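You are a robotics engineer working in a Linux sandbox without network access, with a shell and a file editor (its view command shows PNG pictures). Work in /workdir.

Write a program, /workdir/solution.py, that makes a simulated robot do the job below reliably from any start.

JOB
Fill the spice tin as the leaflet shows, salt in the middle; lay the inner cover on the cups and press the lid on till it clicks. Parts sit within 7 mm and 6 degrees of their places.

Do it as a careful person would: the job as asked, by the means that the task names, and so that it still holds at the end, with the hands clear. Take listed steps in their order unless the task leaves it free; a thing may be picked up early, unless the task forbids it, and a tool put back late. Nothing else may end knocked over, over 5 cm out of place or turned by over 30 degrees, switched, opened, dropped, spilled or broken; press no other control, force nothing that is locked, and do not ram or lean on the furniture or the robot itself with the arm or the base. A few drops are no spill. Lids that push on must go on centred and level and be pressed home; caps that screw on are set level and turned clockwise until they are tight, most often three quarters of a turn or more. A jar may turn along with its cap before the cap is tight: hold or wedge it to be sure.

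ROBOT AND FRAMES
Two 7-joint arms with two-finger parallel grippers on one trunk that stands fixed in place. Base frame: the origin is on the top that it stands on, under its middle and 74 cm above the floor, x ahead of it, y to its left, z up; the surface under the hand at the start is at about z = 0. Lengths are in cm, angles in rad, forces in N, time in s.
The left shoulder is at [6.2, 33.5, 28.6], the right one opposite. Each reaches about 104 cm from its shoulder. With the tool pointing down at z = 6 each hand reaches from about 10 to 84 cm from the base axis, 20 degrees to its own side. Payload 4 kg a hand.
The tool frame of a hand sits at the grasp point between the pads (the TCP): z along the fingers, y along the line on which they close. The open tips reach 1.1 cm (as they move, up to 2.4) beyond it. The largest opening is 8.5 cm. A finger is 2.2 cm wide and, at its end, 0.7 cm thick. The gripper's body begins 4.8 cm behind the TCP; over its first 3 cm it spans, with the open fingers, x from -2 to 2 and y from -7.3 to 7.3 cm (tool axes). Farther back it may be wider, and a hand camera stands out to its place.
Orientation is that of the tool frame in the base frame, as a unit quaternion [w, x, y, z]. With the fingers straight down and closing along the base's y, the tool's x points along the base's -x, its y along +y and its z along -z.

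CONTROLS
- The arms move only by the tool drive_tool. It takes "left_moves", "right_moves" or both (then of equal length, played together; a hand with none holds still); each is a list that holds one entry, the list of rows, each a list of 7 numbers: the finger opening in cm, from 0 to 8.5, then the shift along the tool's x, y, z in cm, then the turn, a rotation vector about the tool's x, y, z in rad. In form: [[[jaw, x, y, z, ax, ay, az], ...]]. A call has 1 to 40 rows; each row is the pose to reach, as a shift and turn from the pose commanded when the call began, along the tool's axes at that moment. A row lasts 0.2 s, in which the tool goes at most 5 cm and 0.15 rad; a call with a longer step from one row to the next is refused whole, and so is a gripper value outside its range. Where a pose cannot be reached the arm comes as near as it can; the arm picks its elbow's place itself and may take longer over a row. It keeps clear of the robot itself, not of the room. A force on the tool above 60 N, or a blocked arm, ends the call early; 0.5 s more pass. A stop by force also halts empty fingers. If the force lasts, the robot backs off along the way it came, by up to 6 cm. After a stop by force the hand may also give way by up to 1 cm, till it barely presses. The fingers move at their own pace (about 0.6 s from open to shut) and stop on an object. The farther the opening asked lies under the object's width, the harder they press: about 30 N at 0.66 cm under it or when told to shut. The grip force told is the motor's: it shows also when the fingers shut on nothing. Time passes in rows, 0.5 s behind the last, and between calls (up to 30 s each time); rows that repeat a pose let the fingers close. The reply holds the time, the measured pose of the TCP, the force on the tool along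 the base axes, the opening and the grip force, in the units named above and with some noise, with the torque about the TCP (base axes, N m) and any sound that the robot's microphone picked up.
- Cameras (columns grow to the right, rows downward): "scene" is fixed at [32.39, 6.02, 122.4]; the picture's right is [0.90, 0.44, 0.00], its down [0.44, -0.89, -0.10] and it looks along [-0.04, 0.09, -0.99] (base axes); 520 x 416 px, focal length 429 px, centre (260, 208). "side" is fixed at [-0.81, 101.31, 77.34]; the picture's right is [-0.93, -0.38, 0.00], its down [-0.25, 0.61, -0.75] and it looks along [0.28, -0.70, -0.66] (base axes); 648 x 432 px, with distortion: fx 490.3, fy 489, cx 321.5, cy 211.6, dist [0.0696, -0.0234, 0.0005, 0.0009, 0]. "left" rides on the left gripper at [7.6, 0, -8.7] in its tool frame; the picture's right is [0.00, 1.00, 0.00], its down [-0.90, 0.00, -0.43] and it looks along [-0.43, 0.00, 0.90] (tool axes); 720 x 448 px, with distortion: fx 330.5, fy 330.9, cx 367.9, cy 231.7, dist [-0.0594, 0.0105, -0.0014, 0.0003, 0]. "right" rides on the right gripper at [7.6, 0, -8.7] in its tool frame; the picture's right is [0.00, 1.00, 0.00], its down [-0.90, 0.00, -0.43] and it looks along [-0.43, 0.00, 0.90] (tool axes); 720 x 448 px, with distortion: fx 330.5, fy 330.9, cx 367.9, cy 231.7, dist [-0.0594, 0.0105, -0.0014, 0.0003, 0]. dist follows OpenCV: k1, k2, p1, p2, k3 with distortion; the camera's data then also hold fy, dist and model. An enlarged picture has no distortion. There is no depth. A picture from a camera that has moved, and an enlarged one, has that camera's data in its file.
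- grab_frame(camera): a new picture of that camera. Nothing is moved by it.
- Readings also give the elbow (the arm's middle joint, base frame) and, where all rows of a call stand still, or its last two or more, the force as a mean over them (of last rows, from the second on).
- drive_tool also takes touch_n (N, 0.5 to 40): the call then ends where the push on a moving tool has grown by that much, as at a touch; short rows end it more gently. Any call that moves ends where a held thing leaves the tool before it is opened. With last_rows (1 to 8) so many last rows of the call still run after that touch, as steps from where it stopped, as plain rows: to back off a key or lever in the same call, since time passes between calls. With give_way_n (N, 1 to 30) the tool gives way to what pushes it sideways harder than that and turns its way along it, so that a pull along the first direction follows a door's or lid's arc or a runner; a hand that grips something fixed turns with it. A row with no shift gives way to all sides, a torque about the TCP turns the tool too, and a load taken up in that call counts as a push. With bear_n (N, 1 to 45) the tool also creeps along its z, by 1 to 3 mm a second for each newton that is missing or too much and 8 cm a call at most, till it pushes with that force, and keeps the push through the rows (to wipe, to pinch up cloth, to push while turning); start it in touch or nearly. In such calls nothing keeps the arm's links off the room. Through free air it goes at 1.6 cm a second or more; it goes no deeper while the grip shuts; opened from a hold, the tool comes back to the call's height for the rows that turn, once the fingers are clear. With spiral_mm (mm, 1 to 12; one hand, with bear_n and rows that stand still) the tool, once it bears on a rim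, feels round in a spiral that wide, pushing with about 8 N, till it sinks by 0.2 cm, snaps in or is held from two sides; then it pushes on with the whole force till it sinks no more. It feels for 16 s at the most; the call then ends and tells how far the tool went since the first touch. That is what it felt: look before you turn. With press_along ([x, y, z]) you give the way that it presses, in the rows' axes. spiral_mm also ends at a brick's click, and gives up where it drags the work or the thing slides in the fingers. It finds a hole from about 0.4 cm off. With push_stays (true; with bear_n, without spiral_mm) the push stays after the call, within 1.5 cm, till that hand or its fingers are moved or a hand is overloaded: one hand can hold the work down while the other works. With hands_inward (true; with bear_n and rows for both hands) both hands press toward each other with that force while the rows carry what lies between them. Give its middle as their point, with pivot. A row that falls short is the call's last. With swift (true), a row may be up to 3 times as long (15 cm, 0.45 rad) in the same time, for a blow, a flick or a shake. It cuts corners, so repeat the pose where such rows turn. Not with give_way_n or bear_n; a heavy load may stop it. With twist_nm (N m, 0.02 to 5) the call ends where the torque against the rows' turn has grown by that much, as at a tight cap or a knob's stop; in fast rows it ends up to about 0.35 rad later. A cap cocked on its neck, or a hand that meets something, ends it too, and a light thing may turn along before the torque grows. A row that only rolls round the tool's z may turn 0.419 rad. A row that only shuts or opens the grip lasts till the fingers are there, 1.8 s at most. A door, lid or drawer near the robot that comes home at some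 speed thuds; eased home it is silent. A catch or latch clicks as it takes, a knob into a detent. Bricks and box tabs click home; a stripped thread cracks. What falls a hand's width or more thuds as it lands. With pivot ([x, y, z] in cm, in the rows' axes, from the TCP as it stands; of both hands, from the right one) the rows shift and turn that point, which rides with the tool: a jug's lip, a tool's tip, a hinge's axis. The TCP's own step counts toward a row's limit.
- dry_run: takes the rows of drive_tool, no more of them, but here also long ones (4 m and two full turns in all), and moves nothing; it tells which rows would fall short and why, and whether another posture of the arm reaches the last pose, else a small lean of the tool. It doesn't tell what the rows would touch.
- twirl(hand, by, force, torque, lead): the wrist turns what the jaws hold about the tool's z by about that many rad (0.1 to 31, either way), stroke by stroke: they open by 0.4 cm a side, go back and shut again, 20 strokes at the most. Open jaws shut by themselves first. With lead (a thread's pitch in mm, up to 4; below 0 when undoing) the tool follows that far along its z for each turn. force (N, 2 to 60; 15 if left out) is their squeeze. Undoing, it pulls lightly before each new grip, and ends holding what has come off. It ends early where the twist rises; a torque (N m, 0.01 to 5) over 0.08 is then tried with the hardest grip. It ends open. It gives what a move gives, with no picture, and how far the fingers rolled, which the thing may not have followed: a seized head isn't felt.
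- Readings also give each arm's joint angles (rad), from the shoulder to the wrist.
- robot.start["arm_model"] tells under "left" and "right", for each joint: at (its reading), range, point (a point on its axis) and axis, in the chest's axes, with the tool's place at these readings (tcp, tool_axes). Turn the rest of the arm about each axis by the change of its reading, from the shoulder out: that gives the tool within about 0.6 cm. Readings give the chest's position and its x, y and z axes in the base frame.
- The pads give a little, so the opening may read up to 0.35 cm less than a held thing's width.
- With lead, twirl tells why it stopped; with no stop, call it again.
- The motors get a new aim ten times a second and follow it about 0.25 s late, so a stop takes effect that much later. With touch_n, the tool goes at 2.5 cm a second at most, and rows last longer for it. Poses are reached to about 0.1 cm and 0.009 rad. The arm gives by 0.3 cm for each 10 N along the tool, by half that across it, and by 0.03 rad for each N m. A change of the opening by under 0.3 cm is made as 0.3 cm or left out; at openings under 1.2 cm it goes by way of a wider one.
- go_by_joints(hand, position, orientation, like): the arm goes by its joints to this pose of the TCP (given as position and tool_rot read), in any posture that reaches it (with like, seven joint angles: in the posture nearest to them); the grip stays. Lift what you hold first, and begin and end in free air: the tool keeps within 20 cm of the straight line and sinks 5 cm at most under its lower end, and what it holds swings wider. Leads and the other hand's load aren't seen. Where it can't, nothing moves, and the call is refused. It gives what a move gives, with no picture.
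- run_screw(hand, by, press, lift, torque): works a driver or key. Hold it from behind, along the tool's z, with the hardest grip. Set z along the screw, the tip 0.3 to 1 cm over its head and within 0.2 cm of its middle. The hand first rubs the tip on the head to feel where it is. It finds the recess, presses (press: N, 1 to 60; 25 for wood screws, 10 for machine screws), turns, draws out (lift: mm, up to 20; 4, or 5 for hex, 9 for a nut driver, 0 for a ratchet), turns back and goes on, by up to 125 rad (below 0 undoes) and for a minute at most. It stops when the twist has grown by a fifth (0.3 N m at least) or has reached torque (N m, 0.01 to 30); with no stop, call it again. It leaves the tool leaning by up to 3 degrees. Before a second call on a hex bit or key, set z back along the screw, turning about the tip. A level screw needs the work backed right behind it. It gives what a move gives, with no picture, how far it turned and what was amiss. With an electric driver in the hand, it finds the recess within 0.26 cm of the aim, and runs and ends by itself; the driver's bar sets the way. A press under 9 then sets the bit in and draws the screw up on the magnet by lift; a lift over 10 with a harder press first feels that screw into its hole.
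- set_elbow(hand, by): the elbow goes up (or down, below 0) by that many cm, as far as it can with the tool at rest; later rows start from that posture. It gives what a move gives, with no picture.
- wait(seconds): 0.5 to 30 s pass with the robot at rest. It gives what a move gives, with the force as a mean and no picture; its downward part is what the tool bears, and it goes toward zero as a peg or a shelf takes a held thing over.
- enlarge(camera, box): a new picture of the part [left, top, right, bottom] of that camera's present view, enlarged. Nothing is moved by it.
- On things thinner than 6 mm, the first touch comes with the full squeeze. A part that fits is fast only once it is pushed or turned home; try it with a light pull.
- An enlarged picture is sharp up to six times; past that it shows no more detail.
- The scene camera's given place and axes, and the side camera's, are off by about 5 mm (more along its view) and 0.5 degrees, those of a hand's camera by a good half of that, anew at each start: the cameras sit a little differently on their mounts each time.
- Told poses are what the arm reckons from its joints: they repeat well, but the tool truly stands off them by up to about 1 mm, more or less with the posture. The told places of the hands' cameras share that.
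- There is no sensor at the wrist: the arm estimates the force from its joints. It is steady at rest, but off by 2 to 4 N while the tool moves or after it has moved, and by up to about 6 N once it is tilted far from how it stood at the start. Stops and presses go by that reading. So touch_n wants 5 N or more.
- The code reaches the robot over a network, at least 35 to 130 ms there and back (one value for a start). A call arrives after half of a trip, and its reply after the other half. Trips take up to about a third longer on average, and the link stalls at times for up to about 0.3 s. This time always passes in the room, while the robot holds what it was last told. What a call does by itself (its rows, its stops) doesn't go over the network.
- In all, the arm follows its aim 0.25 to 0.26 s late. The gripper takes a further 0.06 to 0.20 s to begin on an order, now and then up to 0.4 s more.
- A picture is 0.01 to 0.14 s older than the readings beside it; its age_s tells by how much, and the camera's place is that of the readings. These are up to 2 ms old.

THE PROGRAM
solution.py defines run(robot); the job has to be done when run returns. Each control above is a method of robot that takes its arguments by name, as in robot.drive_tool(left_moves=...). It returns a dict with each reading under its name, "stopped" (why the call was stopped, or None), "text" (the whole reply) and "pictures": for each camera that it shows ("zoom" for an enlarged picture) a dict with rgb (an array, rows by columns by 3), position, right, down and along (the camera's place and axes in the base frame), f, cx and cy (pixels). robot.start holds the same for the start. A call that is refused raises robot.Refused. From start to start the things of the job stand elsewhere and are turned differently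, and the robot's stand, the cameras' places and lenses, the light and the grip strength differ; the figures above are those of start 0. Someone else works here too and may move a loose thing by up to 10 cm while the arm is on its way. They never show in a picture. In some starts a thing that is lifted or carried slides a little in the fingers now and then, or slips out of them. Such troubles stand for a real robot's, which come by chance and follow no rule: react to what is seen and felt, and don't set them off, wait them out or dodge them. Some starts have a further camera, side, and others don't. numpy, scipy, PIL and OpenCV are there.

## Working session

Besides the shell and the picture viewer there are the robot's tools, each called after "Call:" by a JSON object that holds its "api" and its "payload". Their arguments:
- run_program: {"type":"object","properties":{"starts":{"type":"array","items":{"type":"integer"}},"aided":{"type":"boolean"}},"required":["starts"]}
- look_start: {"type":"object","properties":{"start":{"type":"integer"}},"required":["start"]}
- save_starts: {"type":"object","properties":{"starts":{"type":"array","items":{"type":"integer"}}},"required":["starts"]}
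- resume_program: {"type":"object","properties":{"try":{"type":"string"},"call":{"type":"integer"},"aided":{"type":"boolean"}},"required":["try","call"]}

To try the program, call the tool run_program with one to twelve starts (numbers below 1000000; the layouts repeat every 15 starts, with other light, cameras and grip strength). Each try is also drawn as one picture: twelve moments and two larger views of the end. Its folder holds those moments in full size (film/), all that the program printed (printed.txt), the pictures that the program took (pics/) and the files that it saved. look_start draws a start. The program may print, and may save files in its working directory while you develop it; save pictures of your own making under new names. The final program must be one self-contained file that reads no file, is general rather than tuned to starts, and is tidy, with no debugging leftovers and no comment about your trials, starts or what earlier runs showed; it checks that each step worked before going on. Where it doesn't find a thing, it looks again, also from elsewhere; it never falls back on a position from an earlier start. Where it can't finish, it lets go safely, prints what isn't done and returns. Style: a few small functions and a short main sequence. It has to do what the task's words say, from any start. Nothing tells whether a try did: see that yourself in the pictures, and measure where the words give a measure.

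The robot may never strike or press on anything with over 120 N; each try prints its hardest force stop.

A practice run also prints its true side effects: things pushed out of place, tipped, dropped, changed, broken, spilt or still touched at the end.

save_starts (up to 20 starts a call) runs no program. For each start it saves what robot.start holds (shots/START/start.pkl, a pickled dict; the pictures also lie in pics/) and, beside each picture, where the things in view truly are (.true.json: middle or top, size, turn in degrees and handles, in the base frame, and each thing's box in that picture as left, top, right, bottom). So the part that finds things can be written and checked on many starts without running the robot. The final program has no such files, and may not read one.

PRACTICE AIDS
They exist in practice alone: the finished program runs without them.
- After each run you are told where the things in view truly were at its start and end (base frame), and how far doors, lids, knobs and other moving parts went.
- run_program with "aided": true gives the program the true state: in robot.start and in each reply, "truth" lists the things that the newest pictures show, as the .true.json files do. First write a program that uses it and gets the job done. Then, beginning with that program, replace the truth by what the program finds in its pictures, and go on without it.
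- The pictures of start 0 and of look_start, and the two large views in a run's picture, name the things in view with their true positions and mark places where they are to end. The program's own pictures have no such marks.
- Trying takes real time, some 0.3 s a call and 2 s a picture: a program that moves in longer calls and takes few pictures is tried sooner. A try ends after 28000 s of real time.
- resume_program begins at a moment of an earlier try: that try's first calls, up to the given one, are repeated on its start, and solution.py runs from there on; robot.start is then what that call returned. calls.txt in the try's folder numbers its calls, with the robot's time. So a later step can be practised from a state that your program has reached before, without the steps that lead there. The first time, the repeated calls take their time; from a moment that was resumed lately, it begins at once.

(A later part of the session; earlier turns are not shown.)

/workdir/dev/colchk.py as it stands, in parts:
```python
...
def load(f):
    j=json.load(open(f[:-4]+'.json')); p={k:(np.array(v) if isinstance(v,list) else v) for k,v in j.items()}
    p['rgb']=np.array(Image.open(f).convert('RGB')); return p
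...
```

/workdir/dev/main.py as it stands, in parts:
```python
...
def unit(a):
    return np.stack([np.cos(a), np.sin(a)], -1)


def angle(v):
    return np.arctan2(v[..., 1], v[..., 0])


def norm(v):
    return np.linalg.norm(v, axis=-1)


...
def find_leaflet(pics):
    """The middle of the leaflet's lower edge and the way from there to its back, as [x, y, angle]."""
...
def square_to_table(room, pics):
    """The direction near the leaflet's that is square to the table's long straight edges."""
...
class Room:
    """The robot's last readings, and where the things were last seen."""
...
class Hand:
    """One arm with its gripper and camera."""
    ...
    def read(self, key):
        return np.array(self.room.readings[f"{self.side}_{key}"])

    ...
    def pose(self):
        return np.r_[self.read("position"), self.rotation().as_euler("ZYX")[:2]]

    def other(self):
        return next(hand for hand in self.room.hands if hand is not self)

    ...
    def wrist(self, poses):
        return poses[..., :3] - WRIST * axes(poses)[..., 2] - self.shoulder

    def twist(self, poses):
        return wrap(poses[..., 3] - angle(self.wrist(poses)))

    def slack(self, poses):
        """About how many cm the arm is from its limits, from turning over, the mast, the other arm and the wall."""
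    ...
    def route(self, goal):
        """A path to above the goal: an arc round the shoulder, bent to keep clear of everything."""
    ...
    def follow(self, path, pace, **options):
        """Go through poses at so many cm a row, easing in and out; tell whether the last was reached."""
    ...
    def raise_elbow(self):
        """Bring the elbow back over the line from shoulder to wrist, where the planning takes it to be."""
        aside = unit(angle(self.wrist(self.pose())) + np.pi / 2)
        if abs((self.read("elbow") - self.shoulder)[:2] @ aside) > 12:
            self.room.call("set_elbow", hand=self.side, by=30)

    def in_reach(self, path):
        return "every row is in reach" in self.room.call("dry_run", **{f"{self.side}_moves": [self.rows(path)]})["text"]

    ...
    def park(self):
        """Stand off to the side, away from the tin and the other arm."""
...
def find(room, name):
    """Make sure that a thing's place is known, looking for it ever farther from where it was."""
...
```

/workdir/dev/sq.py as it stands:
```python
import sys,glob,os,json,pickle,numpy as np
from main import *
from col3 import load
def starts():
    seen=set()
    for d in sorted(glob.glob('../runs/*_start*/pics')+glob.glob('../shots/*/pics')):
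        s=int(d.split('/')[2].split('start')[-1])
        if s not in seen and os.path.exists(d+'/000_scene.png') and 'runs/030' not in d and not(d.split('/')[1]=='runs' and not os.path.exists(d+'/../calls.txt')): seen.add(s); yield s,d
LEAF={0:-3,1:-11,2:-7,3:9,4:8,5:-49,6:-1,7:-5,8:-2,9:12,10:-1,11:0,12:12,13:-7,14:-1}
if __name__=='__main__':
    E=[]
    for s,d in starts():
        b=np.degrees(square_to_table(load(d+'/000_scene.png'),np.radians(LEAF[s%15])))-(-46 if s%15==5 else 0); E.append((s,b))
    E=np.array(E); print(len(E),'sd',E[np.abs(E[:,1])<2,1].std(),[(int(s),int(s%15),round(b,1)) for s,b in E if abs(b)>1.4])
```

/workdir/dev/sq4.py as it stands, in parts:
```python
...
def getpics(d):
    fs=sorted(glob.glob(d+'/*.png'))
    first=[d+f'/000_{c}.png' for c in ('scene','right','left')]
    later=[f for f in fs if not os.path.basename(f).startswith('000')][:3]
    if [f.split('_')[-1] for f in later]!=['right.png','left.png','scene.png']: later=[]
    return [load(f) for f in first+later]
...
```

View /workdir/dev/m2.png

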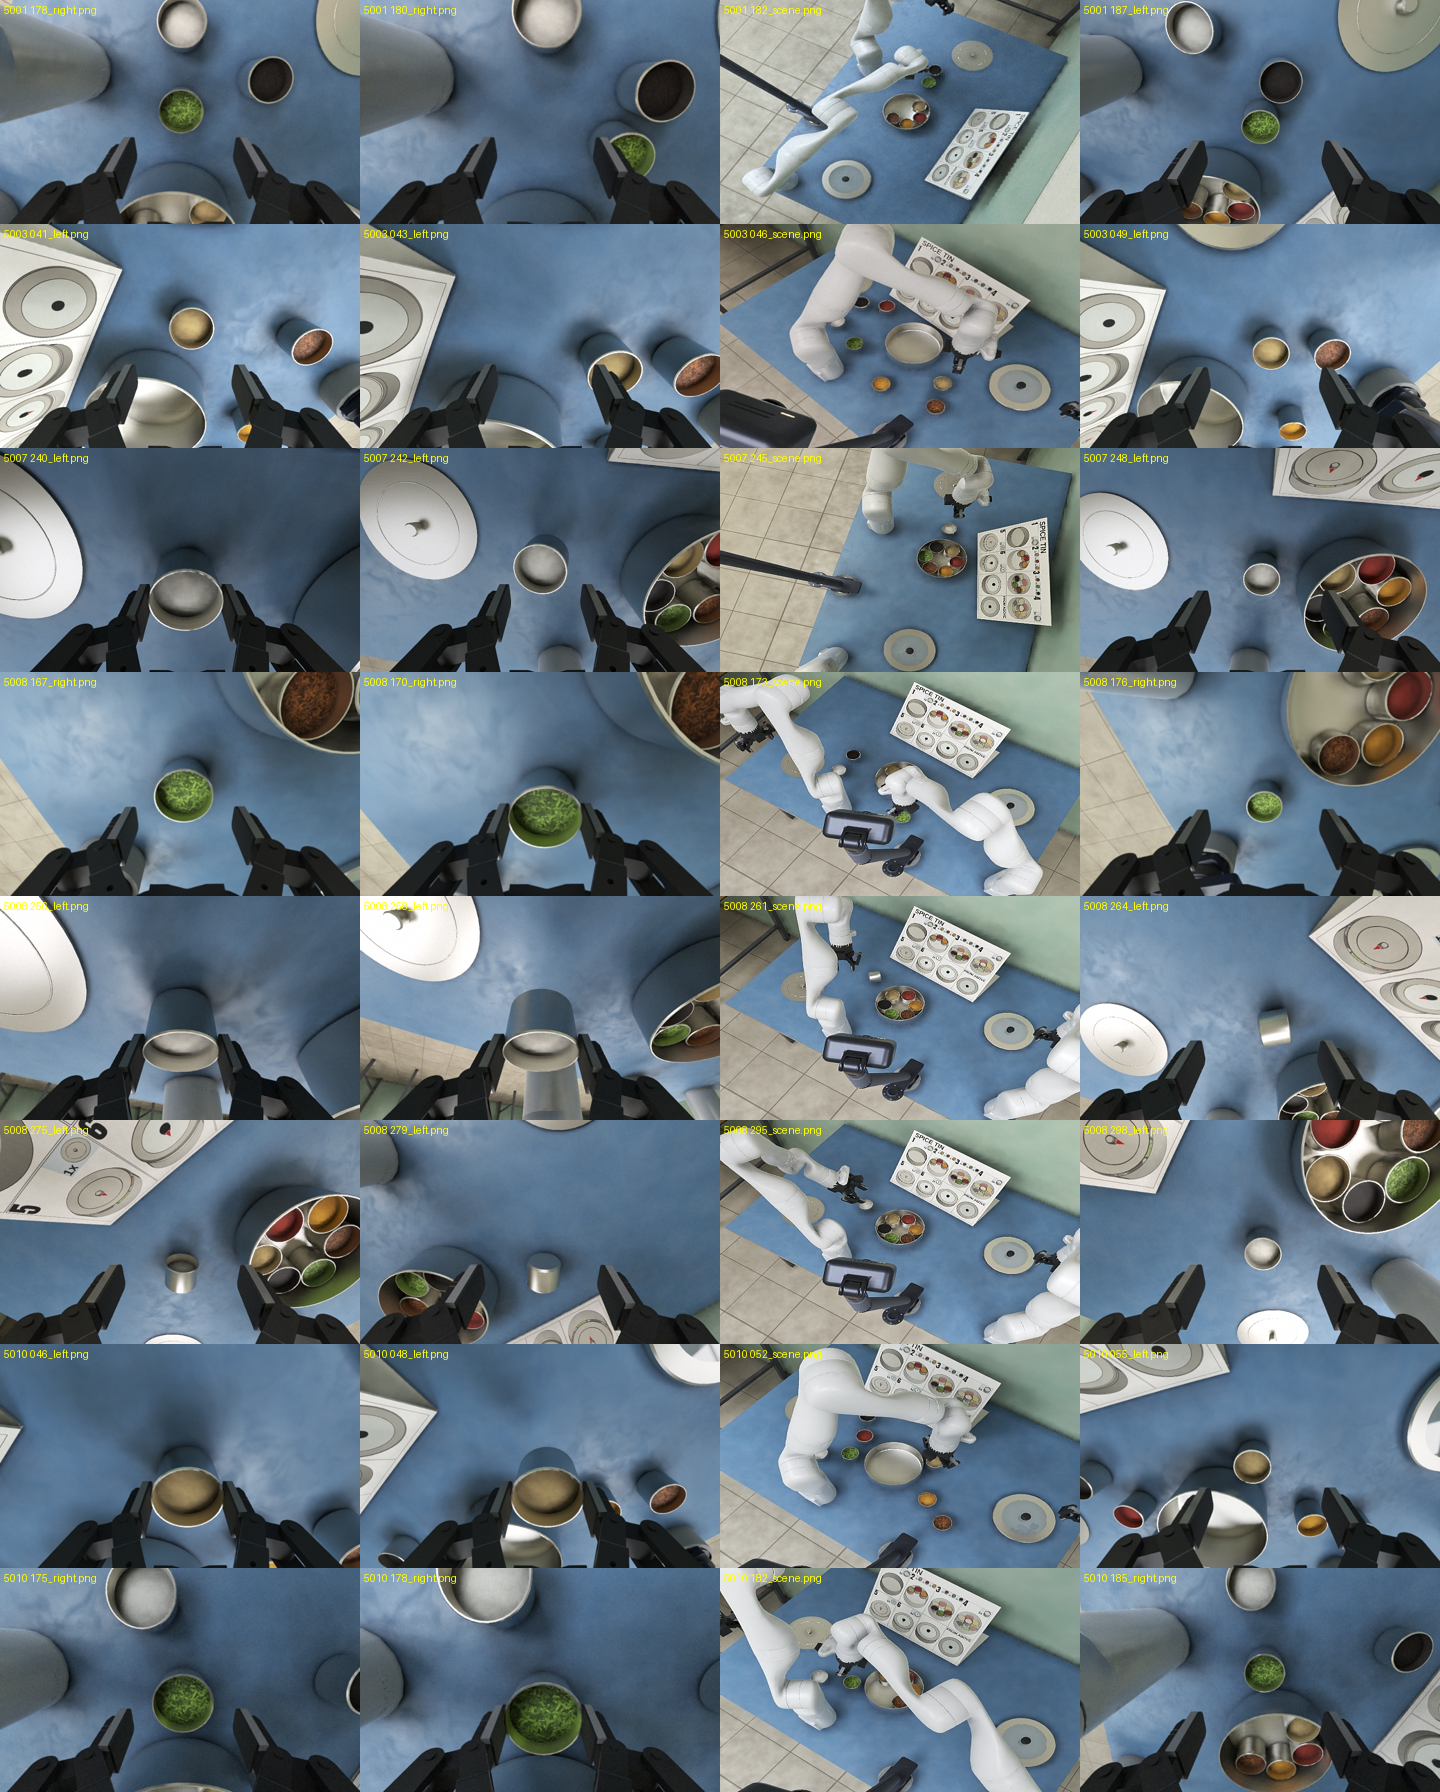

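Call:
{"api": "run_program", "payload": {"starts": [5012,5013,5014,5015,5018,5019,5022,5027,5028,5029,5030,5033], "aided": false}}

```text
start 5012: the program ran to its end; ended at 508 s after 305 calls; force stops 0; side effects: none; picture: runs/044_start5012/film.png
truly, at the start (base frame, cm): spice tin middle [30.9, 19.6, 3.7], turned -97.0 degrees; salt cup middle [14.9, 45.2, 2.3], turned -92.0 degrees; turmeric cup middle [12.8, 11.3, 2.3], turned -114.0 degrees; chilli cup middle [34.4, 35.1, 2.3], turned -100.0 degrees; coriander cup middle [38.5, 3.1, 2.3], turned -101.0 degrees; mustard seed cup middle [39.2, 46.1, 2.3], turned -106.0 degrees; fennel cup middle [25.1, 36.0, 2.3], turned -70.0 degrees; cumin cup middle [16.5, -0.7, 2.3], turned -99.0 degrees; inner cover middle [20.9, 60.0, 1.0], turned -98.0 degrees; window lid middle [40.5, -19.8, 1.9], turned -98.0 degrees; leaflet middle [57.4, 31.7, 13.3], turned -97.0 degrees
truly, at the end (base frame, cm): spice tin middle [30.9, 19.6, 3.7], turned -98.0 degrees; salt cup middle [31.0, 19.6, 2.7], turned -167.0 degrees; turmeric cup middle [34.1, 14.5, 2.7], turned -69.0 degrees; chilli cup middle [36.9, 19.9, 2.7], turned -151.0 degrees; coriander cup middle [33.7, 24.8, 2.7], turned -89.0 degrees; mustard seed cup middle [27.7, 24.7, 2.7], turned -136.0 degrees; fennel cup middle [24.9, 19.4, 2.7], turned -145.0 degrees; cumin cup middle [28.1, 14.3, 2.7], turned -112.0 degrees; inner cover middle [31.1, 19.6, 5.9], turned 172.0 degrees; window lid middle [30.9, 19.6, 8.1], turned -53.0 degrees

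start 5013: the program ran to its end; ended at 438 s after 275 calls; force stops 0; side effects: none; picture: runs/044_start5013/film.png
truly, at the start (base frame, cm): spice tin middle [31.1, 19.9, 3.7], turned -83.0 degrees; salt cup middle [19.6, 42.9, 2.3], turned -85.0 degrees; turmeric cup middle [22.4, 4.2, 2.3], turned -75.0 degrees; chilli cup middle [33.6, 35.4, 2.3], turned -87.0 degrees; coriander cup middle [35.2, 4.5, 2.3], turned -97.0 degrees; mustard seed cup middle [29.0, 44.1, 2.3], turned -106.0 degrees; fennel cup middle [11.7, 23.6, 2.3], turned -92.0 degrees; cumin cup middle [13.1, 7.0, 2.3], turned -99.0 degrees; inner cover middle [28.2, 59.1, 1.0], turned -98.0 degrees; window lid middle [32.2, -19.4, 1.9], turned -96.0 degrees; leaflet middle [57.4, 29.5, 13.3], turned -81.0 degrees
truly, at the end (base frame, cm): spice tin middle [31.1, 19.9, 3.7], turned -83.0 degrees; salt cup middle [31.1, 20.0, 2.7], turned -150.0 degrees; turmeric cup middle [34.0, 14.7, 2.7], turned -74.0 degrees; chilli cup middle [37.1, 19.9, 2.7], turned -29.0 degrees; coriander cup middle [34.0, 25.1, 2.7], turned 7.0 degrees; mustard seed cup middle [28.0, 25.1, 2.7], turned 151.0 degrees; fennel cup middle [25.1, 20.1, 2.7], turned -58.0 degrees; cumin cup middle [28.1, 14.7, 2.7], turned -144.0 degrees; inner cover middle [31.0, 19.8, 5.9], turned -173.0 degrees; window lid middle [31.1, 19.9, 8.1], turned -65.0 degrees

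start 5014: the program ran to its end; ended at 493 s after 304 calls; force stops 0; side effects: none; picture: runs/044_start5014/film.png
truly, at the start (base frame, cm): spice tin middle [31.3, 19.4, 3.7], turned -89.0 degrees; salt cup middle [13.5, 44.2, 2.3], turned -61.0 degrees; turmeric cup middle [14.3, 7.3, 2.3], turned -110.0 degrees; chilli cup middle [34.4, 34.1, 2.3], turned -99.0 degrees; coriander cup middle [33.7, 3.1, 2.3], turned -87.0 degrees; mustard seed cup middle [34.7, 44.3, 2.3], turned -104.0 degrees; fennel cup middle [25.7, 39.5, 2.3], turned -89.0 degrees; cumin cup middle [21.1, -2.8, 2.3], turned -61.0 degrees; inner cover middle [22.6, 59.9, 1.0], turned -79.0 degrees; window lid middle [37.6, -13.5, 1.9], turned -91.0 degrees; leaflet middle [55.3, 24.1, 13.3], turned -82.0 degrees
truly, at the end (base frame, cm): spice tin middle [31.5, 19.3, 3.7], turned -89.0 degrees; salt cup middle [31.5, 19.3, 2.7], turned -134.0 degrees; turmeric cup middle [34.4, 14.1, 2.7], turned -94.0 degrees; chilli cup middle [37.4, 19.3, 2.7], turned -174.0 degrees; coriander cup middle [34.4, 24.3, 2.7], turned 19.0 degrees; mustard seed cup middle [28.6, 24.6, 2.7], turned -180.0 degrees; fennel cup middle [25.5, 19.4, 2.7], turned 94.0 degrees; cumin cup middle [28.5, 14.1, 2.7], turned -62.0 degrees; inner cover middle [31.6, 19.5, 5.9], turned -173.0 degrees; window lid middle [31.5, 19.3, 8.1], turned -60.0 degrees

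start 5015: the program ran to its end; ended at 328 s after 239 calls; force stops 0; side effects: none; picture: runs/044_start5015/film.png
truly, at the start (base frame, cm): spice tin middle [23.7, 12.6, 3.7], turned -137.0 degrees; salt cup middle [18.2, 35.0, 2.3], turned -118.0 degrees; turmeric cup middle [2.3, 15.8, 2.3], turned -112.0 degrees; chilli cup middle [36.0, 21.0, 2.3], turned -130.0 degrees; coriander cup middle [9.6, 5.7, 2.3], turned -157.0 degrees; mustard seed cup middle [41.1, 27.8, 2.3], turned -149.0 degrees; fennel cup middle [27.6, 29.2, 2.3], turned -133.0 degrees; cumin cup middle [-7.1, 9.3, 2.3], turned -126.0 degrees; inner cover middle [52.2, 41.8, 1.0], turned -169.0 degrees; window lid middle [-5.4, -19.2, 1.9], turned -140.0 degrees; leaflet middle [46.1, -0.9, 13.3], turned -139.0 degrees
truly, at the end (base frame, cm): spice tin middle [23.8, 12.6, 3.7], turned -137.0 degrees; salt cup middle [18.2, 35.0, 2.3], turned -118.0 degrees; turmeric cup middle [22.2, 6.8, 2.7], turned -24.0 degrees; chilli cup middle [28.0, 8.3, 2.7], turned 154.0 degrees; coriander cup middle [29.7, 14.1, 2.7], turned -153.0 degrees; mustard seed cup middle [41.1, 27.8, 2.3], turned -149.0 degrees; fennel cup middle [27.6, 29.2, 2.3], turned -133.0 degrees; cumin cup middle [-7.1, 9.3, 2.3], turned -126.0 degrees; inner cover middle [52.2, 41.8, 1.0], turned -169.0 degrees; window lid middle [-5.4, -19.2, 1.9], turned -140.0 degrees
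Not finished: the right hand finds no way. Not in place: cumin, fennel, mustard, salt, cover, lid.

start 5018: the program ran to its end; ended at 542 s after 326 calls; force stops 0; side effects: none; picture: runs/044_start5018/film.png
truly, at the start (base frame, cm): spice tin middle [31.2, 19.4, 3.7], turned -91.0 degrees; salt cup middle [21.8, 46.0, 2.3], turned -54.0 degrees; turmeric cup middle [12.3, 15.5, 2.3], turned -102.0 degrees; chilli cup middle [38.7, 39.0, 2.3], turned -86.0 degrees; coriander cup middle [32.6, 3.7, 2.3], turned -87.0 degrees; mustard seed cup middle [34.0, 46.8, 2.3], turned -95.0 degrees; fennel cup middle [18.6, 34.0, 2.3], turned -87.0 degrees; cumin cup middle [17.1, -2.3, 2.3], turned -127.0 degrees; inner cover middle [41.0, 60.8, 1.0], turned -85.0 degrees; window lid middle [41.7, -15.8, 1.9], turned -86.0 degrees; leaflet middle [54.1, 22.9, 13.3], turned -92.0 degrees
truly, at the end (base frame, cm): spice tin middle [31.4, 19.3, 3.7], turned -91.0 degrees; salt cup middle [31.3, 19.5, 2.7], turned -109.0 degrees; turmeric cup middle [34.4, 14.1, 2.7], turned -26.0 degrees; chilli cup middle [37.4, 19.3, 2.7], turned -56.0 degrees; coriander cup middle [34.3, 24.6, 2.7], turned 20.0 degrees; mustard seed cup middle [28.4, 24.4, 2.7], turned 153.0 degrees; fennel cup middle [25.5, 19.3, 2.7], turned 62.0 degrees; cumin cup middle [28.4, 14.1, 2.7], turned -142.0 degrees; inner cover middle [31.3, 19.3, 5.9], turned -146.0 degrees; window lid middle [31.4, 19.3, 8.1], turned -56.0 degrees

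start 5019: the program ran to its end; ended at 438 s after 264 calls; force stops 0; side effects: none; picture: runs/044_start5019/film.png
truly, at the start (base frame, cm): spice tin middle [31.6, 19.6, 3.7], turned -92.0 degrees; salt cup middle [13.6, 44.0, 2.3], turned -95.0 degrees; turmeric cup middle [13.2, 13.5, 2.3], turned -119.0 degrees; chilli cup middle [31.9, 34.7, 2.3], turned -115.0 degrees; coriander cup middle [34.3, 4.2, 2.3], turned -76.0 degrees; mustard seed cup middle [37.0, 45.3, 2.3], turned -65.0 degrees; fennel cup middle [15.6, 24.0, 2.3], turned -109.0 degrees; cumin cup middle [18.5, -4.0, 2.3], turned -87.0 degrees; inner cover middle [20.7, 60.4, 1.0], turned -89.0 degrees; window lid middle [29.7, -21.7, 1.9], turned -93.0 degrees; leaflet middle [57.6, 30.8, 13.3], turned -78.0 degrees
truly, at the end (base frame, cm): spice tin middle [31.7, 19.7, 3.7], turned -92.0 degrees; salt cup middle [31.8, 19.9, 2.7], turned 177.0 degrees; turmeric cup middle [34.6, 14.5, 2.7], turned -72.0 degrees; chilli cup middle [37.7, 19.8, 2.7], turned 168.0 degrees; coriander cup middle [34.6, 24.9, 2.7], turned 26.0 degrees; mustard seed cup middle [28.8, 25.0, 2.7], turned -138.0 degrees; fennel cup middle [25.8, 19.9, 2.7], turned 72.0 degrees; cumin cup middle [28.6, 14.5, 2.7], turned -86.0 degrees; inner cover middle [31.7, 19.9, 5.9], turned -178.0 degrees; window lid middle [31.7, 19.7, 8.1], turned -63.0 degrees

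start 5022: the program ran to its end; ended at 499 s after 301 calls; force stops 0; side effects: none; picture: runs/044_start5022/film.png
truly, at the start (base frame, cm): spice tin middle [32.1, 20.9, 3.7], turned -88.0 degrees; salt cup middle [23.3, 44.7, 2.3], turned -102.0 degrees; turmeric cup middle [15.1, 11.8, 2.3], turned -67.0 degrees; chilli cup middle [30.5, 34.9, 2.3], turned -91.0 degrees; coriander cup middle [32.4, 5.8, 2.3], turned -105.0 degrees; mustard seed cup middle [37.2, 43.3, 2.3], turned -65.0 degrees; fennel cup middle [12.0, 21.3, 2.3], turned -57.0 degrees; cumin cup middle [16.9, -6.0, 2.3], turned -67.0 degrees; inner cover middle [29.0, 61.3, 1.0], turned -83.0 degrees; window lid middle [31.2, -22.9, 1.9], turned -83.0 degrees; leaflet middle [57.1, 19.6, 13.3], turned -78.0 degrees
truly, at the end (base frame, cm): spice tin middle [32.2, 21.2, 3.7], turned -88.0 degrees; salt cup middle [32.3, 21.2, 2.7], turned -162.0 degrees; turmeric cup middle [35.1, 15.9, 2.7], turned -71.0 degrees; chilli cup middle [38.2, 21.0, 2.7], turned -168.0 degrees; mustard seed cup middle [29.3, 26.4, 2.7], turned -138.0 degrees; fennel cup middle [26.2, 21.3, 2.7], turned 108.0 degrees; cumin cup middle [29.2, 16.1, 2.7], turned -61.0 degrees; inner cover middle [32.2, 21.2, 5.9], turned -157.0 degrees; window lid middle [32.2, 21.2, 8.1], turned -54.0 degrees

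start 5027: the program ran to its end; ended at 642 s after 392 calls; force stops 0; side effects: none; picture: runs/044_start5027/film.png
truly, at the start (base frame, cm): spice tin middle [30.9, 19.6, 3.7], turned -97.0 degrees; salt cup middle [14.9, 45.2, 2.3], turned -92.0 degrees; turmeric cup middle [12.8, 11.3, 2.3], turned -114.0 degrees; chilli cup middle [34.4, 35.1, 2.3], turned -100.0 degrees; coriander cup middle [38.5, 3.1, 2.3], turned -101.0 degrees; mustard seed cup middle [39.2, 46.1, 2.3], turned -106.0 degrees; fennel cup middle [25.1, 36.0, 2.3], turned -70.0 degrees; cumin cup middle [16.5, -0.7, 2.3], turned -99.0 degrees; inner cover middle [20.9, 60.0, 1.0], turned -98.0 degrees; window lid middle [40.5, -19.8, 1.9], turned -98.0 degrees; leaflet middle [57.4, 31.7, 13.3], turned -97.0 degrees
truly, at the end (base frame, cm): spice tin middle [31.0, 19.4, 3.7], turned -97.0 degrees; salt cup middle [30.9, 19.4, 2.7], turned -141.0 degrees; turmeric cup middle [34.0, 14.3, 2.7], turned -72.0 degrees; chilli cup middle [37.0, 19.4, 2.7], turned -167.0 degrees; coriander cup middle [33.8, 24.7, 2.7], turned 46.0 degrees; mustard seed cup middle [27.9, 24.6, 2.7], turned 172.0 degrees; fennel cup middle [25.1, 19.4, 2.7], turned 147.0 degrees; inner cover middle [30.9, 19.4, 5.9], turned 172.0 degrees; window lid middle [31.0, 19.4, 8.1], turned -56.0 degrees

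start 5028: the program ran to its end; ended at 504 s after 304 calls; force stops 0; side effects: none; picture: runs/044_start5028/film.png
truly, at the start (base frame, cm): spice tin middle [31.1, 19.9, 3.7], turned -83.0 degrees; salt cup middle [19.6, 42.9, 2.3], turned -85.0 degrees; turmeric cup middle [22.4, 4.2, 2.3], turned -75.0 degrees; chilli cup middle [33.6, 35.4, 2.3], turned -87.0 degrees; coriander cup middle [35.2, 4.5, 2.3], turned -97.0 degrees; mustard seed cup middle [29.0, 44.1, 2.3], turned -106.0 degrees; fennel cup middle [11.7, 23.6, 2.3], turned -92.0 degrees; cumin cup middle [13.1, 7.0, 2.3], turned -99.0 degrees; inner cover middle [28.2, 59.1, 1.0], turned -98.0 degrees; window lid middle [32.2, -19.4, 1.9], turned -96.0 degrees; leaflet middle [57.4, 29.5, 13.3], turned -81.0 degrees
truly, at the end (base frame, cm): spice tin middle [31.0, 19.8, 3.7], turned -82.0 degrees; salt cup middle [31.0, 19.8, 2.7], turned -132.0 degrees; turmeric cup middle [33.9, 14.7, 2.7], turned -69.0 degrees; chilli cup middle [36.9, 19.6, 2.7], turned -28.0 degrees; coriander cup middle [34.0, 24.9, 2.7], turned 7.0 degrees; mustard seed cup middle [28.0, 25.0, 2.7], turned -163.0 degrees; fennel cup middle [25.1, 19.8, 2.7], turned -56.0 degrees; cumin cup middle [27.8, 14.7, 2.7], turned -143.0 degrees; inner cover middle [31.1, 19.8, 5.9], turned -172.0 degrees; window lid middle [31.0, 19.8, 8.1], turned -66.0 degrees

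start 5029: the program ran to its end; ended at 504 s after 305 calls; force stops 0; side effects: none; picture: runs/044_start5029/film.png
truly, at the start (base frame, cm): spice tin middle [31.3, 19.4, 3.7], turned -89.0 degrees; salt cup middle [13.5, 44.2, 2.3], turned -61.0 degrees; turmeric cup middle [14.3, 7.3, 2.3], turned -110.0 degrees; chilli cup middle [34.4, 34.1, 2.3], turned -99.0 degrees; coriander cup middle [33.7, 3.1, 2.3], turned -87.0 degrees; mustard seed cup middle [34.7, 44.3, 2.3], turned -104.0 degrees; fennel cup middle [25.7, 39.5, 2.3], turned -89.0 degrees; cumin cup middle [21.1, -2.8, 2.3], turned -61.0 degrees; inner cover middle [22.6, 59.9, 1.0], turned -79.0 degrees; window lid middle [37.6, -13.5, 1.9], turned -91.0 degrees; leaflet middle [55.3, 24.1, 13.3], turned -82.0 degrees
truly, at the end (base frame, cm): spice tin middle [31.2, 19.4, 3.7], turned -89.0 degrees; salt cup middle [31.3, 19.4, 2.7], turned -153.0 degrees; turmeric cup middle [34.2, 14.4, 2.7], turned -93.0 degrees; chilli cup middle [37.2, 19.5, 2.7], turned -24.0 degrees; coriander cup middle [34.0, 24.8, 2.7], turned -116.0 degrees; mustard seed cup middle [28.0, 24.5, 2.7], turned 179.0 degrees; fennel cup middle [25.3, 19.5, 2.7], turned -88.0 degrees; inner cover middle [31.1, 19.4, 5.9], turned -178.0 degrees; window lid middle [31.2, 19.4, 8.1], turned -61.0 degrees

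start 5030: the program ran to its end; ended at 537 s after 283 calls; force stops 0; side effects: none; picture: runs/044_start5030/film.png
truly, at the start (base frame, cm): spice tin middle [23.7, 12.6, 3.7], turned -137.0 degrees; salt cup middle [18.2, 35.0, 2.3], turned -118.0 degrees; turmeric cup middle [2.3, 15.8, 2.3], turned -112.0 degrees; chilli cup middle [36.0, 21.0, 2.3], turned -130.0 degrees; coriander cup middle [9.6, 5.7, 2.3], turned -157.0 degrees; mustard seed cup middle [41.1, 27.8, 2.3], turned -149.0 degrees; fennel cup middle [27.6, 29.2, 2.3], turned -133.0 degrees; cumin cup middle [-7.1, 9.3, 2.3], turned -126.0 degrees; inner cover middle [52.2, 41.8, 1.0], turned -169.0 degrees; window lid middle [-5.4, -19.2, 1.9], turned -140.0 degrees; leaflet middle [46.1, -0.9, 13.3], turned -139.0 degrees
truly, at the end (base frame, cm): spice tin middle [23.9, 12.6, 3.7], turned -137.0 degrees; turmeric cup middle [22.2, 6.8, 2.7], turned 8.0 degrees; chilli cup middle [28.1, 8.4, 2.7], turned 155.0 degrees; coriander cup middle [29.6, 14.2, 2.7], turned -155.0 degrees; mustard seed cup middle [25.5, 18.4, 2.7], turned 122.0 degrees; fennel cup middle [19.7, 16.9, 2.7], turned -74.0 degrees; cumin cup middle [18.0, 11.2, 2.7], turned 130.0 degrees; inner cover middle [23.9, 12.6, 5.9], turned 130.0 degrees; window lid middle [23.9, 12.6, 8.1], turned 160.0 degrees

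start 5033: the program ran to its end; ended at 427 s after 266 calls; force stops 0; side effects: none; picture: runs/044_start5033/film.png
truly, at the start (base frame, cm): spice tin middle [31.2, 19.4, 3.7], turned -91.0 degrees; salt cup middle [21.8, 46.0, 2.3], turned -54.0 degrees; turmeric cup middle [12.3, 15.5, 2.3], turned -102.0 degrees; chilli cup middle [38.7, 39.0, 2.3], turned -86.0 degrees; coriander cup middle [32.6, 3.7, 2.3], turned -87.0 degrees; mustard seed cup middle [34.0, 46.8, 2.3], turned -95.0 degrees; fennel cup middle [18.6, 34.0, 2.3], turned -87.0 degrees; cumin cup middle [17.1, -2.3, 2.3], turned -127.0 degrees; inner cover middle [41.0, 60.8, 1.0], turned -85.0 degrees; window lid middle [41.7, -15.8, 1.9], turned -86.0 degrees; leaflet middle [54.1, 22.9, 13.3], turned -92.0 degrees
truly, at the end (base frame, cm): spice tin middle [31.3, 19.3, 3.7], turned -90.0 degrees; salt cup middle [31.3, 19.2, 2.7], turned -132.0 degrees; turmeric cup middle [34.3, 14.1, 2.7], turned -56.0 degrees; chilli cup middle [37.3, 19.4, 2.7], turned -56.0 degrees; coriander cup middle [34.2, 24.5, 2.7], turned 50.0 degrees; mustard seed cup middle [28.3, 24.5, 2.7], turned 177.0 degrees; fennel cup middle [25.3, 19.2, 2.7], turned 95.0 degrees; cumin cup middle [28.3, 14.0, 2.7], turned -140.0 degrees; inner cover middle [31.2, 19.2, 5.9], turned -161.0 degrees; window lid middle [31.3, 19.3, 8.1], turned -55.0 degrees
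```

```bash
cd /workdir; awk 'NR>135' runs/044_start5015/calls.txt | awk '{printf "%s:%s:%s ", $1,$2,substr($4,1,5)} END {print ""}'; ls runs/044_start5015/pics | grep png | tr '\n' ' '; python3 - <<'EOF'
import sys; sys.path.insert(0,'dev')
import os; os.chdir('dev')
from sq4 import *
np.set_printoptions(precision=2,suppress=True)
for s in (5015,5030,5012,5027):
    d=f'../runs/044_start{s}/pics'; pics=getpics(d); room=Room.__new__(Room); room.leaflet=find_leaflet(pics[:3])
    print(s,room.leaflet,np.degrees(room.leaflet[2]),np.degrees(square_to_table(room,pics[:3])),np.degrees(square_to_table(room,pics)),[np.degrees(square_to_table(room,[p])).round(1) for p in pics])
EOF
```

```text
136:227.9:set_e 137:229.3:dry_r 138:229.8:dry_r 139:230.3:dry_r 140:231.7:set_e 141:233.1:dry_r 142:233.6:dry_r 143:234.1:dry_r 144:235.4:set_e 145:236.9:dry_r 146:237.4:dry_r 147:238.0:dry_r 148:239.3:set_e 149:240.7:dry_r 150:241.2:dry_r 151:241.7:dry_r 152:243.0:set_e 153:244.6:dry_r 154:245.1:dry_r 155:245.6:dry_r 156:246.9:set_e 157:248.3:dry_r 158:248.8:dry_r 159:249.3:dry_r 160:250.7:set_e 161:252.1:dry_r 162:252.6:dry_r 163:253.1:dry_r 164:254.4:set_e 165:255.8:dry_r 166:256.3:dry_r 167:256.8:dry_r 168:258.1:set_e 169:259.6:dry_r 170:260.1:dry_r 171:260.6:dry_r 172:262.0:set_e 173:263.4:dry_r 174:263.9:dry_r 175:264.5:dry_r 176:265.8:set_e 177:267.2:dry_r 178:267.7:dry_r 179:268.3:dry_r 180:269.7:set_e 181:271.1:dry_r 182:271.7:dry_r 183:272.2:dry_r 184:273.6:set_e 185:275.0:dry_r 186:275.5:dry_r 187:276.1:dry_r 188:277.4:set_e 189:278.8:dry_r 190:279.4:dry_r 191:279.9:dry_r 192:281.2:set_e 193:282.7:dry_r 194:283.2:dry_r 195:283.8:dry_r 196:285.1:set_e 197:286.6:dry_r 198:287.1:dry_r 199:287.6:dry_r 200:289.0:set_e 201:290.5:dry_r 202:291.0:dry_r 203:291.6:dry_r 204:293.0:set_e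 205:294.5:dry_r 206:295.0:dry_r 207:295.6:dry_r 208:297.0:set_e 209:298.5:dry_r 210:299.0:dry_r 211:299.5:dry_r 212:300.9:set_e 213:302.4:dry_r 214:302.9:dry_r 215:303.5:dry_r 216:304.9:set_e 217:306.4:dry_r 218:306.9:dry_r 219:307.6:dry_r 220:309.1:set_e 221:310.6:dry_r 222:311.2:dry_r 223:311.9:dry_r 224:313.3:set_e 225:314.9:dry_r 226:315.6:dry_r 227:316.1:dry_r 228:317.4:set_e 229:319.1:dry_r 230:319.6:dry_r 231:320.2:dry_r 232:321.6:set_e 233:323.1:dry_r 234:323.6:dry_r 235:324.2:dry_r 236:325.6:set_e 237:327.0:dry_r 238:327.6:dry_r 239:328.1:dry_r 
000_left.png 000_right.png 000_scene.png 000_side.png 009_right.png 013_left.png 014_scene.png 018_right.png 021_right.png 025_right.png 033_left.png 036_left.png 040_left.png 045_left.png 047_left.png 051_left.png 053_left.png 057_left.png 066_left.png 069_left.png 072_left.png 075_left.png 078_left.png 081_left.png 090_left.png 098_right.png 101_right.png 104_right.png 106_right.png 117_right.png 119_right.png 123_right.png 125_right.png 128_right.png 136_right.png 5015 [39.34  6.11 -0.86] -49.50355349930302 -44.91989113825641 -44.46152490215175 [np.float64(-44.2), np.float64(-45.4), np.float64(-44.9), np.float64(-45.1), np.float64(-44.9), np.float64(-44.2)]
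5030 [40.29  6.65 -0.85] -48.93059570417219 -44.805299579230244 -45.03448269728258 [np.float64(-46.6), np.float64(-45.0), np.float64(-44.6), np.float64(-44.6), np.float64(-45.0), np.float64(-45.0)]
5012 [47.68 33.18 -0.12] -7.104676659622071 1.1459155902618097 0.2291831180524917 [np.float64(0.5), np.float64(0.0), np.float64(0.2), np.float64(0.2), np.float64(-0.2), np.float64(0.5)]
5027 [47.96 32.54 -0.12] -6.875493541569742 0.2291831180524917 0.4583662361048212 [np.float64(0.5), np.float64(-0.2), np.float64(0.0), np.float64(0.0), np.float64(0.2), np.float64(0.5)]
```

View /workdir/runs/044_start5015/film.png

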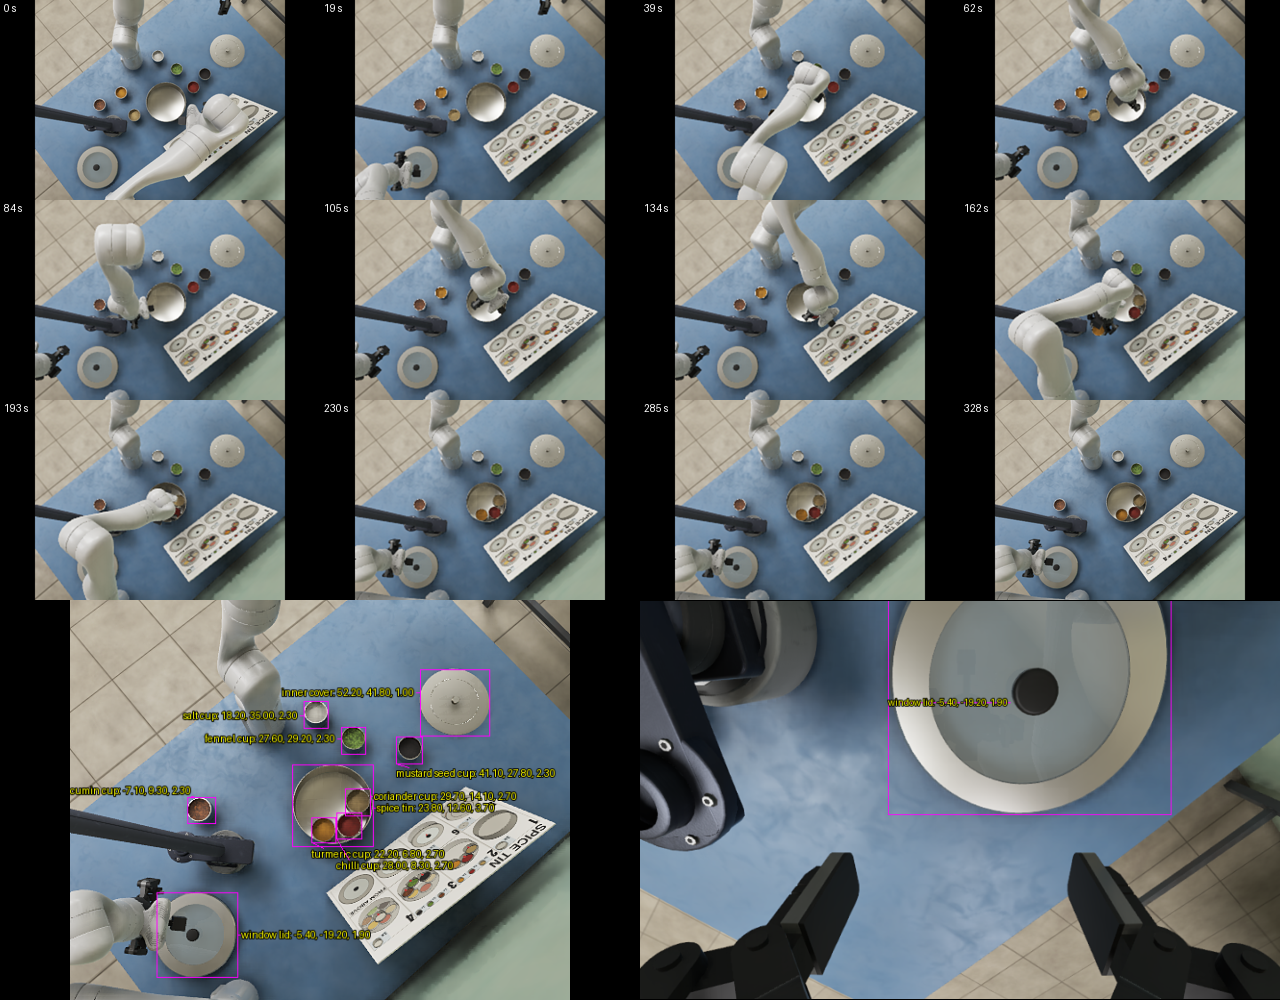

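```bash
cd /workdir; sed -n 126,140p runs/044_start5015/calls.txt; cat runs/044_start5015/pics/136_right.json | tr -d ' \n' | cut -c1-300; echo; cat > dev/probe5015.py <<'EOF'

def run(robot):
    np.set_printoptions(precision=2, suppress=True)
    print(robot.start["text"])
    robot.start["arm_model"] = _AM
    room = Room.__new__(Room)
    room.robot, room.readings = robot, dict(robot.start)
    room.readings.update(robot.wait(seconds=0.5))
    room.hands = [Hand(room, "right"), Hand(room, "left")]
    room.leaflet, room.back = np.array([39.34, 6.11, -0.864]), np.radians(-44.9)
    room.at = {"tin": np.array([23.8, 12.6])}; room.lost = set(); room.clicked = False
    call = room.call
    def logged(control, **kw):
        r = call(control, **kw)
        h = room.hands[0]
        if control == "dry_run": print("DRY", len(kw["right_moves"][0]), np.array(kw["right_moves"][0][-2:]), r["text"][:400])
        else: print(control, h.pose(), h.read("joint angles"), h.read("elbow"), r["stopped"], [l for l in r["text"].split("\n") if not l.startswith(("clock", "left", "right", "chest"))])
        return r
    room.call = logged
    h = room.hands[0]
    print("pose", h.pose(), "shoulder", h.shoulder, "wrist", h.wrist(h.pose()), "slack", h.slack(h.pose()), "other", h.other().pose())
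    try: h.park(); print("parked")
    except Trouble as t: print("TROUBLE", t)
EOF
python3 - <<'EOF'
import pickle,numpy as np
def plain(x):
    if isinstance(x,dict): return {k:plain(v) for k,v in x.items()}
    if isinstance(x,(list,tuple,np.ndarray)): return [plain(v) for v in x]
    return x.item() if hasattr(x,'item') else x
import glob
print(glob.glob('shots/5015'))
EOF
```

```text
126 218.6 s dry_run
127 219.1 s dry_run
128 220.4 s set_elbow
129 221.8 s dry_run
130 222.3 s dry_run
131 222.8 s dry_run
132 224.2 s set_elbow
133 225.5 s dry_run
134 226.1 s dry_run
135 226.6 s dry_run
136 227.9 s set_elbow
137 229.3 s dry_run
138 229.8 s dry_run
139 230.3 s dry_run
140 231.7 s set_elbow
{"position":[25.75,19.91,25.62],"right":[0.9665,-0.2564,-0.0046],"down":[-0.2289,-0.8707,0.4353],"along":[-0.1156,-0.4197,-0.9003],"f":330.5,"cx":367.9,"cy":231.7,"fy":330.9,"dist":[-0.0594,0.0105,-0.0014,0.0003,0],"model":"radial","age_s":0.107}

[]
```

Call:
{"api": "save_starts", "payload": {"starts": [5015]}}

```text
shots/5015: start.pkl, pics/000_scene.true.json, pics/000_right.true.json, pics/000_left.true.json, pics/000_side.true.json
```

```bash
cd /workdir; sed -n 108,126p runs/044_start5015/calls.txt | tr '\n' ';'; cat > dev/am.py <<'EOF'
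import pickle,numpy as np,sys
def plain(x):
    if isinstance(x,dict): return {k:plain(v) for k,v in x.items()}
    if isinstance(x,(list,tuple,np.ndarray)): return [plain(v) for v in x]
    return x.item() if hasattr(x,'item') else x
print('\n_AM = %r'%plain(pickle.load(open(f'/workdir/shots/{sys.argv[1]}/start.pkl','rb'))['arm_model']))
EOF
python3 dev/am.py 5015 > dev/am5015.py; cat dev/main.py dev/am5015.py dev/probe5015.py > solution.py
```

```text
108 196.4 s drive_tool;109 196.7 s dry_run;110 198.3 s drive_tool;111 198.3 s grab_frame;112 200.6 s dry_run;113 201.1 s dry_run;114 207.1 s drive_tool;115 208.1 s drive_tool;116 209.0 s set_elbow;117 210.4 s dry_run;118 210.9 s dry_run;119 211.4 s dry_run;120 212.9 s set_elbow;121 214.2 s dry_run;122 214.8 s dry_run;123 215.3 s dry_run;124 216.6 s set_elbow;125 218.1 s dry_run;126 218.6 s dry_run;
```

Call:
{"api": "resume_program", "payload": {"try": "044_start5015", "call": 115}}

```text
start 5015: the program ran to its end; ended at 213 s after 5 calls; force stops 0; side effects: none; picture: runs/046_start5015/film.png
truly, at the start (base frame, cm): spice tin middle [23.7, 12.6, 3.7], turned -137.0 degrees; salt cup middle [18.2, 35.0, 2.3], turned -118.0 degrees; turmeric cup middle [2.3, 15.8, 2.3], turned -112.0 degrees; chilli cup middle [36.0, 21.0, 2.3], turned -130.0 degrees; coriander cup middle [9.6, 5.7, 2.3], turned -157.0 degrees; mustard seed cup middle [41.1, 27.8, 2.3], turned -149.0 degrees; fennel cup middle [27.6, 29.2, 2.3], turned -133.0 degrees; cumin cup middle [-7.1, 9.3, 2.3], turned -126.0 degrees; inner cover middle [52.2, 41.8, 1.0], turned -169.0 degrees; window lid middle [-5.4, -19.2, 1.9], turned -140.0 degrees; leaflet middle [46.1, -0.9, 13.3], turned -139.0 degrees
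truly, at the end (base frame, cm): spice tin middle [23.8, 12.6, 3.7], turned -137.0 degrees; salt cup middle [18.2, 35.0, 2.3], turned -118.0 degrees; turmeric cup middle [22.2, 6.8, 2.7], turned -24.0 degrees; chilli cup middle [28.0, 8.3, 2.7], turned 154.0 degrees; coriander cup middle [29.7, 14.1, 2.7], turned -153.0 degrees; mustard seed cup middle [41.1, 27.8, 2.3], turned -149.0 degrees; fennel cup middle [27.6, 29.2, 2.3], turned -133.0 degrees; cumin cup middle [-7.1, 9.3, 2.3], turned -126.0 degrees; inner cover middle [52.2, 41.8, 1.0], turned -169.0 degrees; window lid middle [-5.4, -19.2, 1.9], turned -140.0 degrees
clock: 208.1
left_position: [25.62, 63.24, 20.13]
left_tool_rot: [0.001, 0.878, 0.478, 0.0]
left_wrist_force: [-0.8, -0.8, -1.2]
left_wrist_torque: [0.18, -0.29, 0.25]
left_grip_width: 8.47
left_finger_force: 0.0
left_joint angles: [-0.791, 0.251, 0.258, 1.944, -0.08, 0.956, 0.091]
left_elbow: [13.09, 41.0, 69.3]
right_position: [-11.12, -14.49, 14.42]
right_tool_rot: [0.0, 1.0, -0.026, 0.0]
right_wrist_force: [0.8, 0.4, 0.7]
right_wrist_torque: [0.01, 0.08, 0.01]
right_grip_width: 8.52
right_finger_force: 0.1
right_joint angles: [3.067, 1.491, 2.393, 2.363, -0.867, 2.044, -0.543]
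right_elbow: [-35.72, -28.22, 31.49]
right hand out of reach, approached as far as the arm can: row 2 (row 2: joint 1, 6 at its end (1 is at the shoulder); short by 0.9 cm and 0.07 rad)
right joints allow a turn about the tool's z of: [2.443, -3.491]
chest position: [0.02, 0.01, 28.58]
chest axes: [[1.0, 0.0, 0.0], [0.0, 1.0, 0.0], [0.0, 0.0, 1.0]]
pose [-11.12 -14.49  14.42  -0.05   0.  ] shoulder [  6.02 -32.99  28.58] wrist [-17.14  18.5   16.84] slack 3.799580882831446 other [25.62 63.24 20.12  1.    0.  ]
set_elbow [-11.12 -14.49  14.42  -0.05   0.  ] [ 3.07  1.49  2.39  2.36 -0.87  2.04 -0.54] [-35.72 -28.22  31.49] None []
DRY 26 [[ 8.5  -5.19  2.02 -5.58 -0.    0.   -2.55]
 [ 8.5  -5.19  2.02 -5.58 -0.    0.   -2.55]] right hand would fall short: row 3, 4, 5, 6, 7, 8, 9, 10, 11, 12, 13, 14, 15, 16, 17, 18, 19, 20, 21, 22, 23, 24, 25, 26 (row 3: joint 1, 6 at its end (1 is at the shoulder); short by 0.5 cm and 0.105 rad; another posture of the arm reaches the last pose)
DRY 26 [[  8.5  -11.84  -2.43  -5.58  -0.     0.    -2.55]
 [  8.5  -11.84  -2.43  -5.58  -0.     0.    -2.55]] right hand would fall short: row 2, 3, 4, 5, 6, 7, 8, 9, 10, 11, 12, 13, 14, 15, 16, 17, 18, 19, 20, 21, 22, 23, 24, 25, 26 (row 2: joint 1, 6 at its end (1 is at the shoulder); short by 0.4 cm and 0.052 rad; another posture of the arm reaches the last pose)
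DRY 26 [[ 8.5  -7.27 -7.98 -5.58 -0.    0.   -2.35]
 [ 8.5  -7.27 -7.98 -5.58 -0.    0.   -2.35]] right hand would fall short: row 3, 4, 5, 6, 7, 8, 9, 10, 11, 12, 13, 14, 15, 16, 17, 18, 19, 20, 21, 22, 23, 24, 25, 26 (row 3: joint 1, 6 at its end (1 is at the shoulder); short by 0.6 cm and 0.087 rad; another posture of the arm reaches the last pose)
TROUBLE the right hand finds no way
```

```bash
cd /workdir; cat > dev/probe_base.py <<'EOF'

def _setup(robot):
    np.set_printoptions(precision=2, suppress=True, linewidth=200)
    robot.start["arm_model"] = _AM
    room = Room.__new__(Room)
    room.robot, room.readings = robot, dict(robot.start)
    room.readings.update(robot.wait(seconds=0.5))
    room.hands = [Hand(room, "right"), Hand(room, "left")]
    room.leaflet, room.back = np.array([39.34, 6.11, -0.864]), np.radians(-44.9)
    room.at = {"tin": np.array([23.8, 12.6])}; room.lost = set(); room.clicked = False
    call = room.call; h = room.hands[0]; room.hands[1].parked = True
    def logged(control, **kw):
        r = call(control, **kw)
        w = h.wrist(h.pose())
        if control == "dry_run":
            if "every" not in r["text"]: print("DRY", r["text"][r["text"].find("("):][:70])
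        else: print(control[:5], h.pose()[:4], "az %.2f r %.0f tw %.1f" % (angle(w), norm(w[:2]), h.twist(h.pose())), h.read("joint angles").round(1), "el %.0f z %.0f" % ((h.read("elbow") - h.shoulder)[:2] @ unit(angle(w) + np.pi / 2), h.read("elbow")[2]), r["stopped"] or "", [l[l.find("("):][:50] for l in r["text"].split("\n") if "out of reach" in l] or "")
        return r
    room.call = logged
    return room, h
EOF
cat > dev/probe2.py <<'EOF'
def run(robot):
    room, h = _setup(robot)
    goal = np.array([23.8, 12.6, 17, 1.31, 0])
    path = h.route(goal)
    for part in np.array_split(path, 4):
        h.follow(part, 3.5); h.raise_elbow()
    for k in range(4):
        print("park", k)
        def travel(poses, costs):
            poses, costs = poses.reshape(-1, 5), costs.flatten()
            path = h.route(poses[costs.argmin()])
            h.in_reach(path)
            for part in np.array_split(path, 4):
                h.follow(part, 3.5)
                if k >= 2: h.raise_elbow()
        h.travel = travel; h.parked = False; h.park(); h.raise_elbow()
        path = h.route(goal); h.follow(path, 3.5); h.raise_elbow()
EOF
cat dev/main.py dev/am5015.py dev/probe_base.py dev/probe2.py > solution.py
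```

```text
(no output)
```

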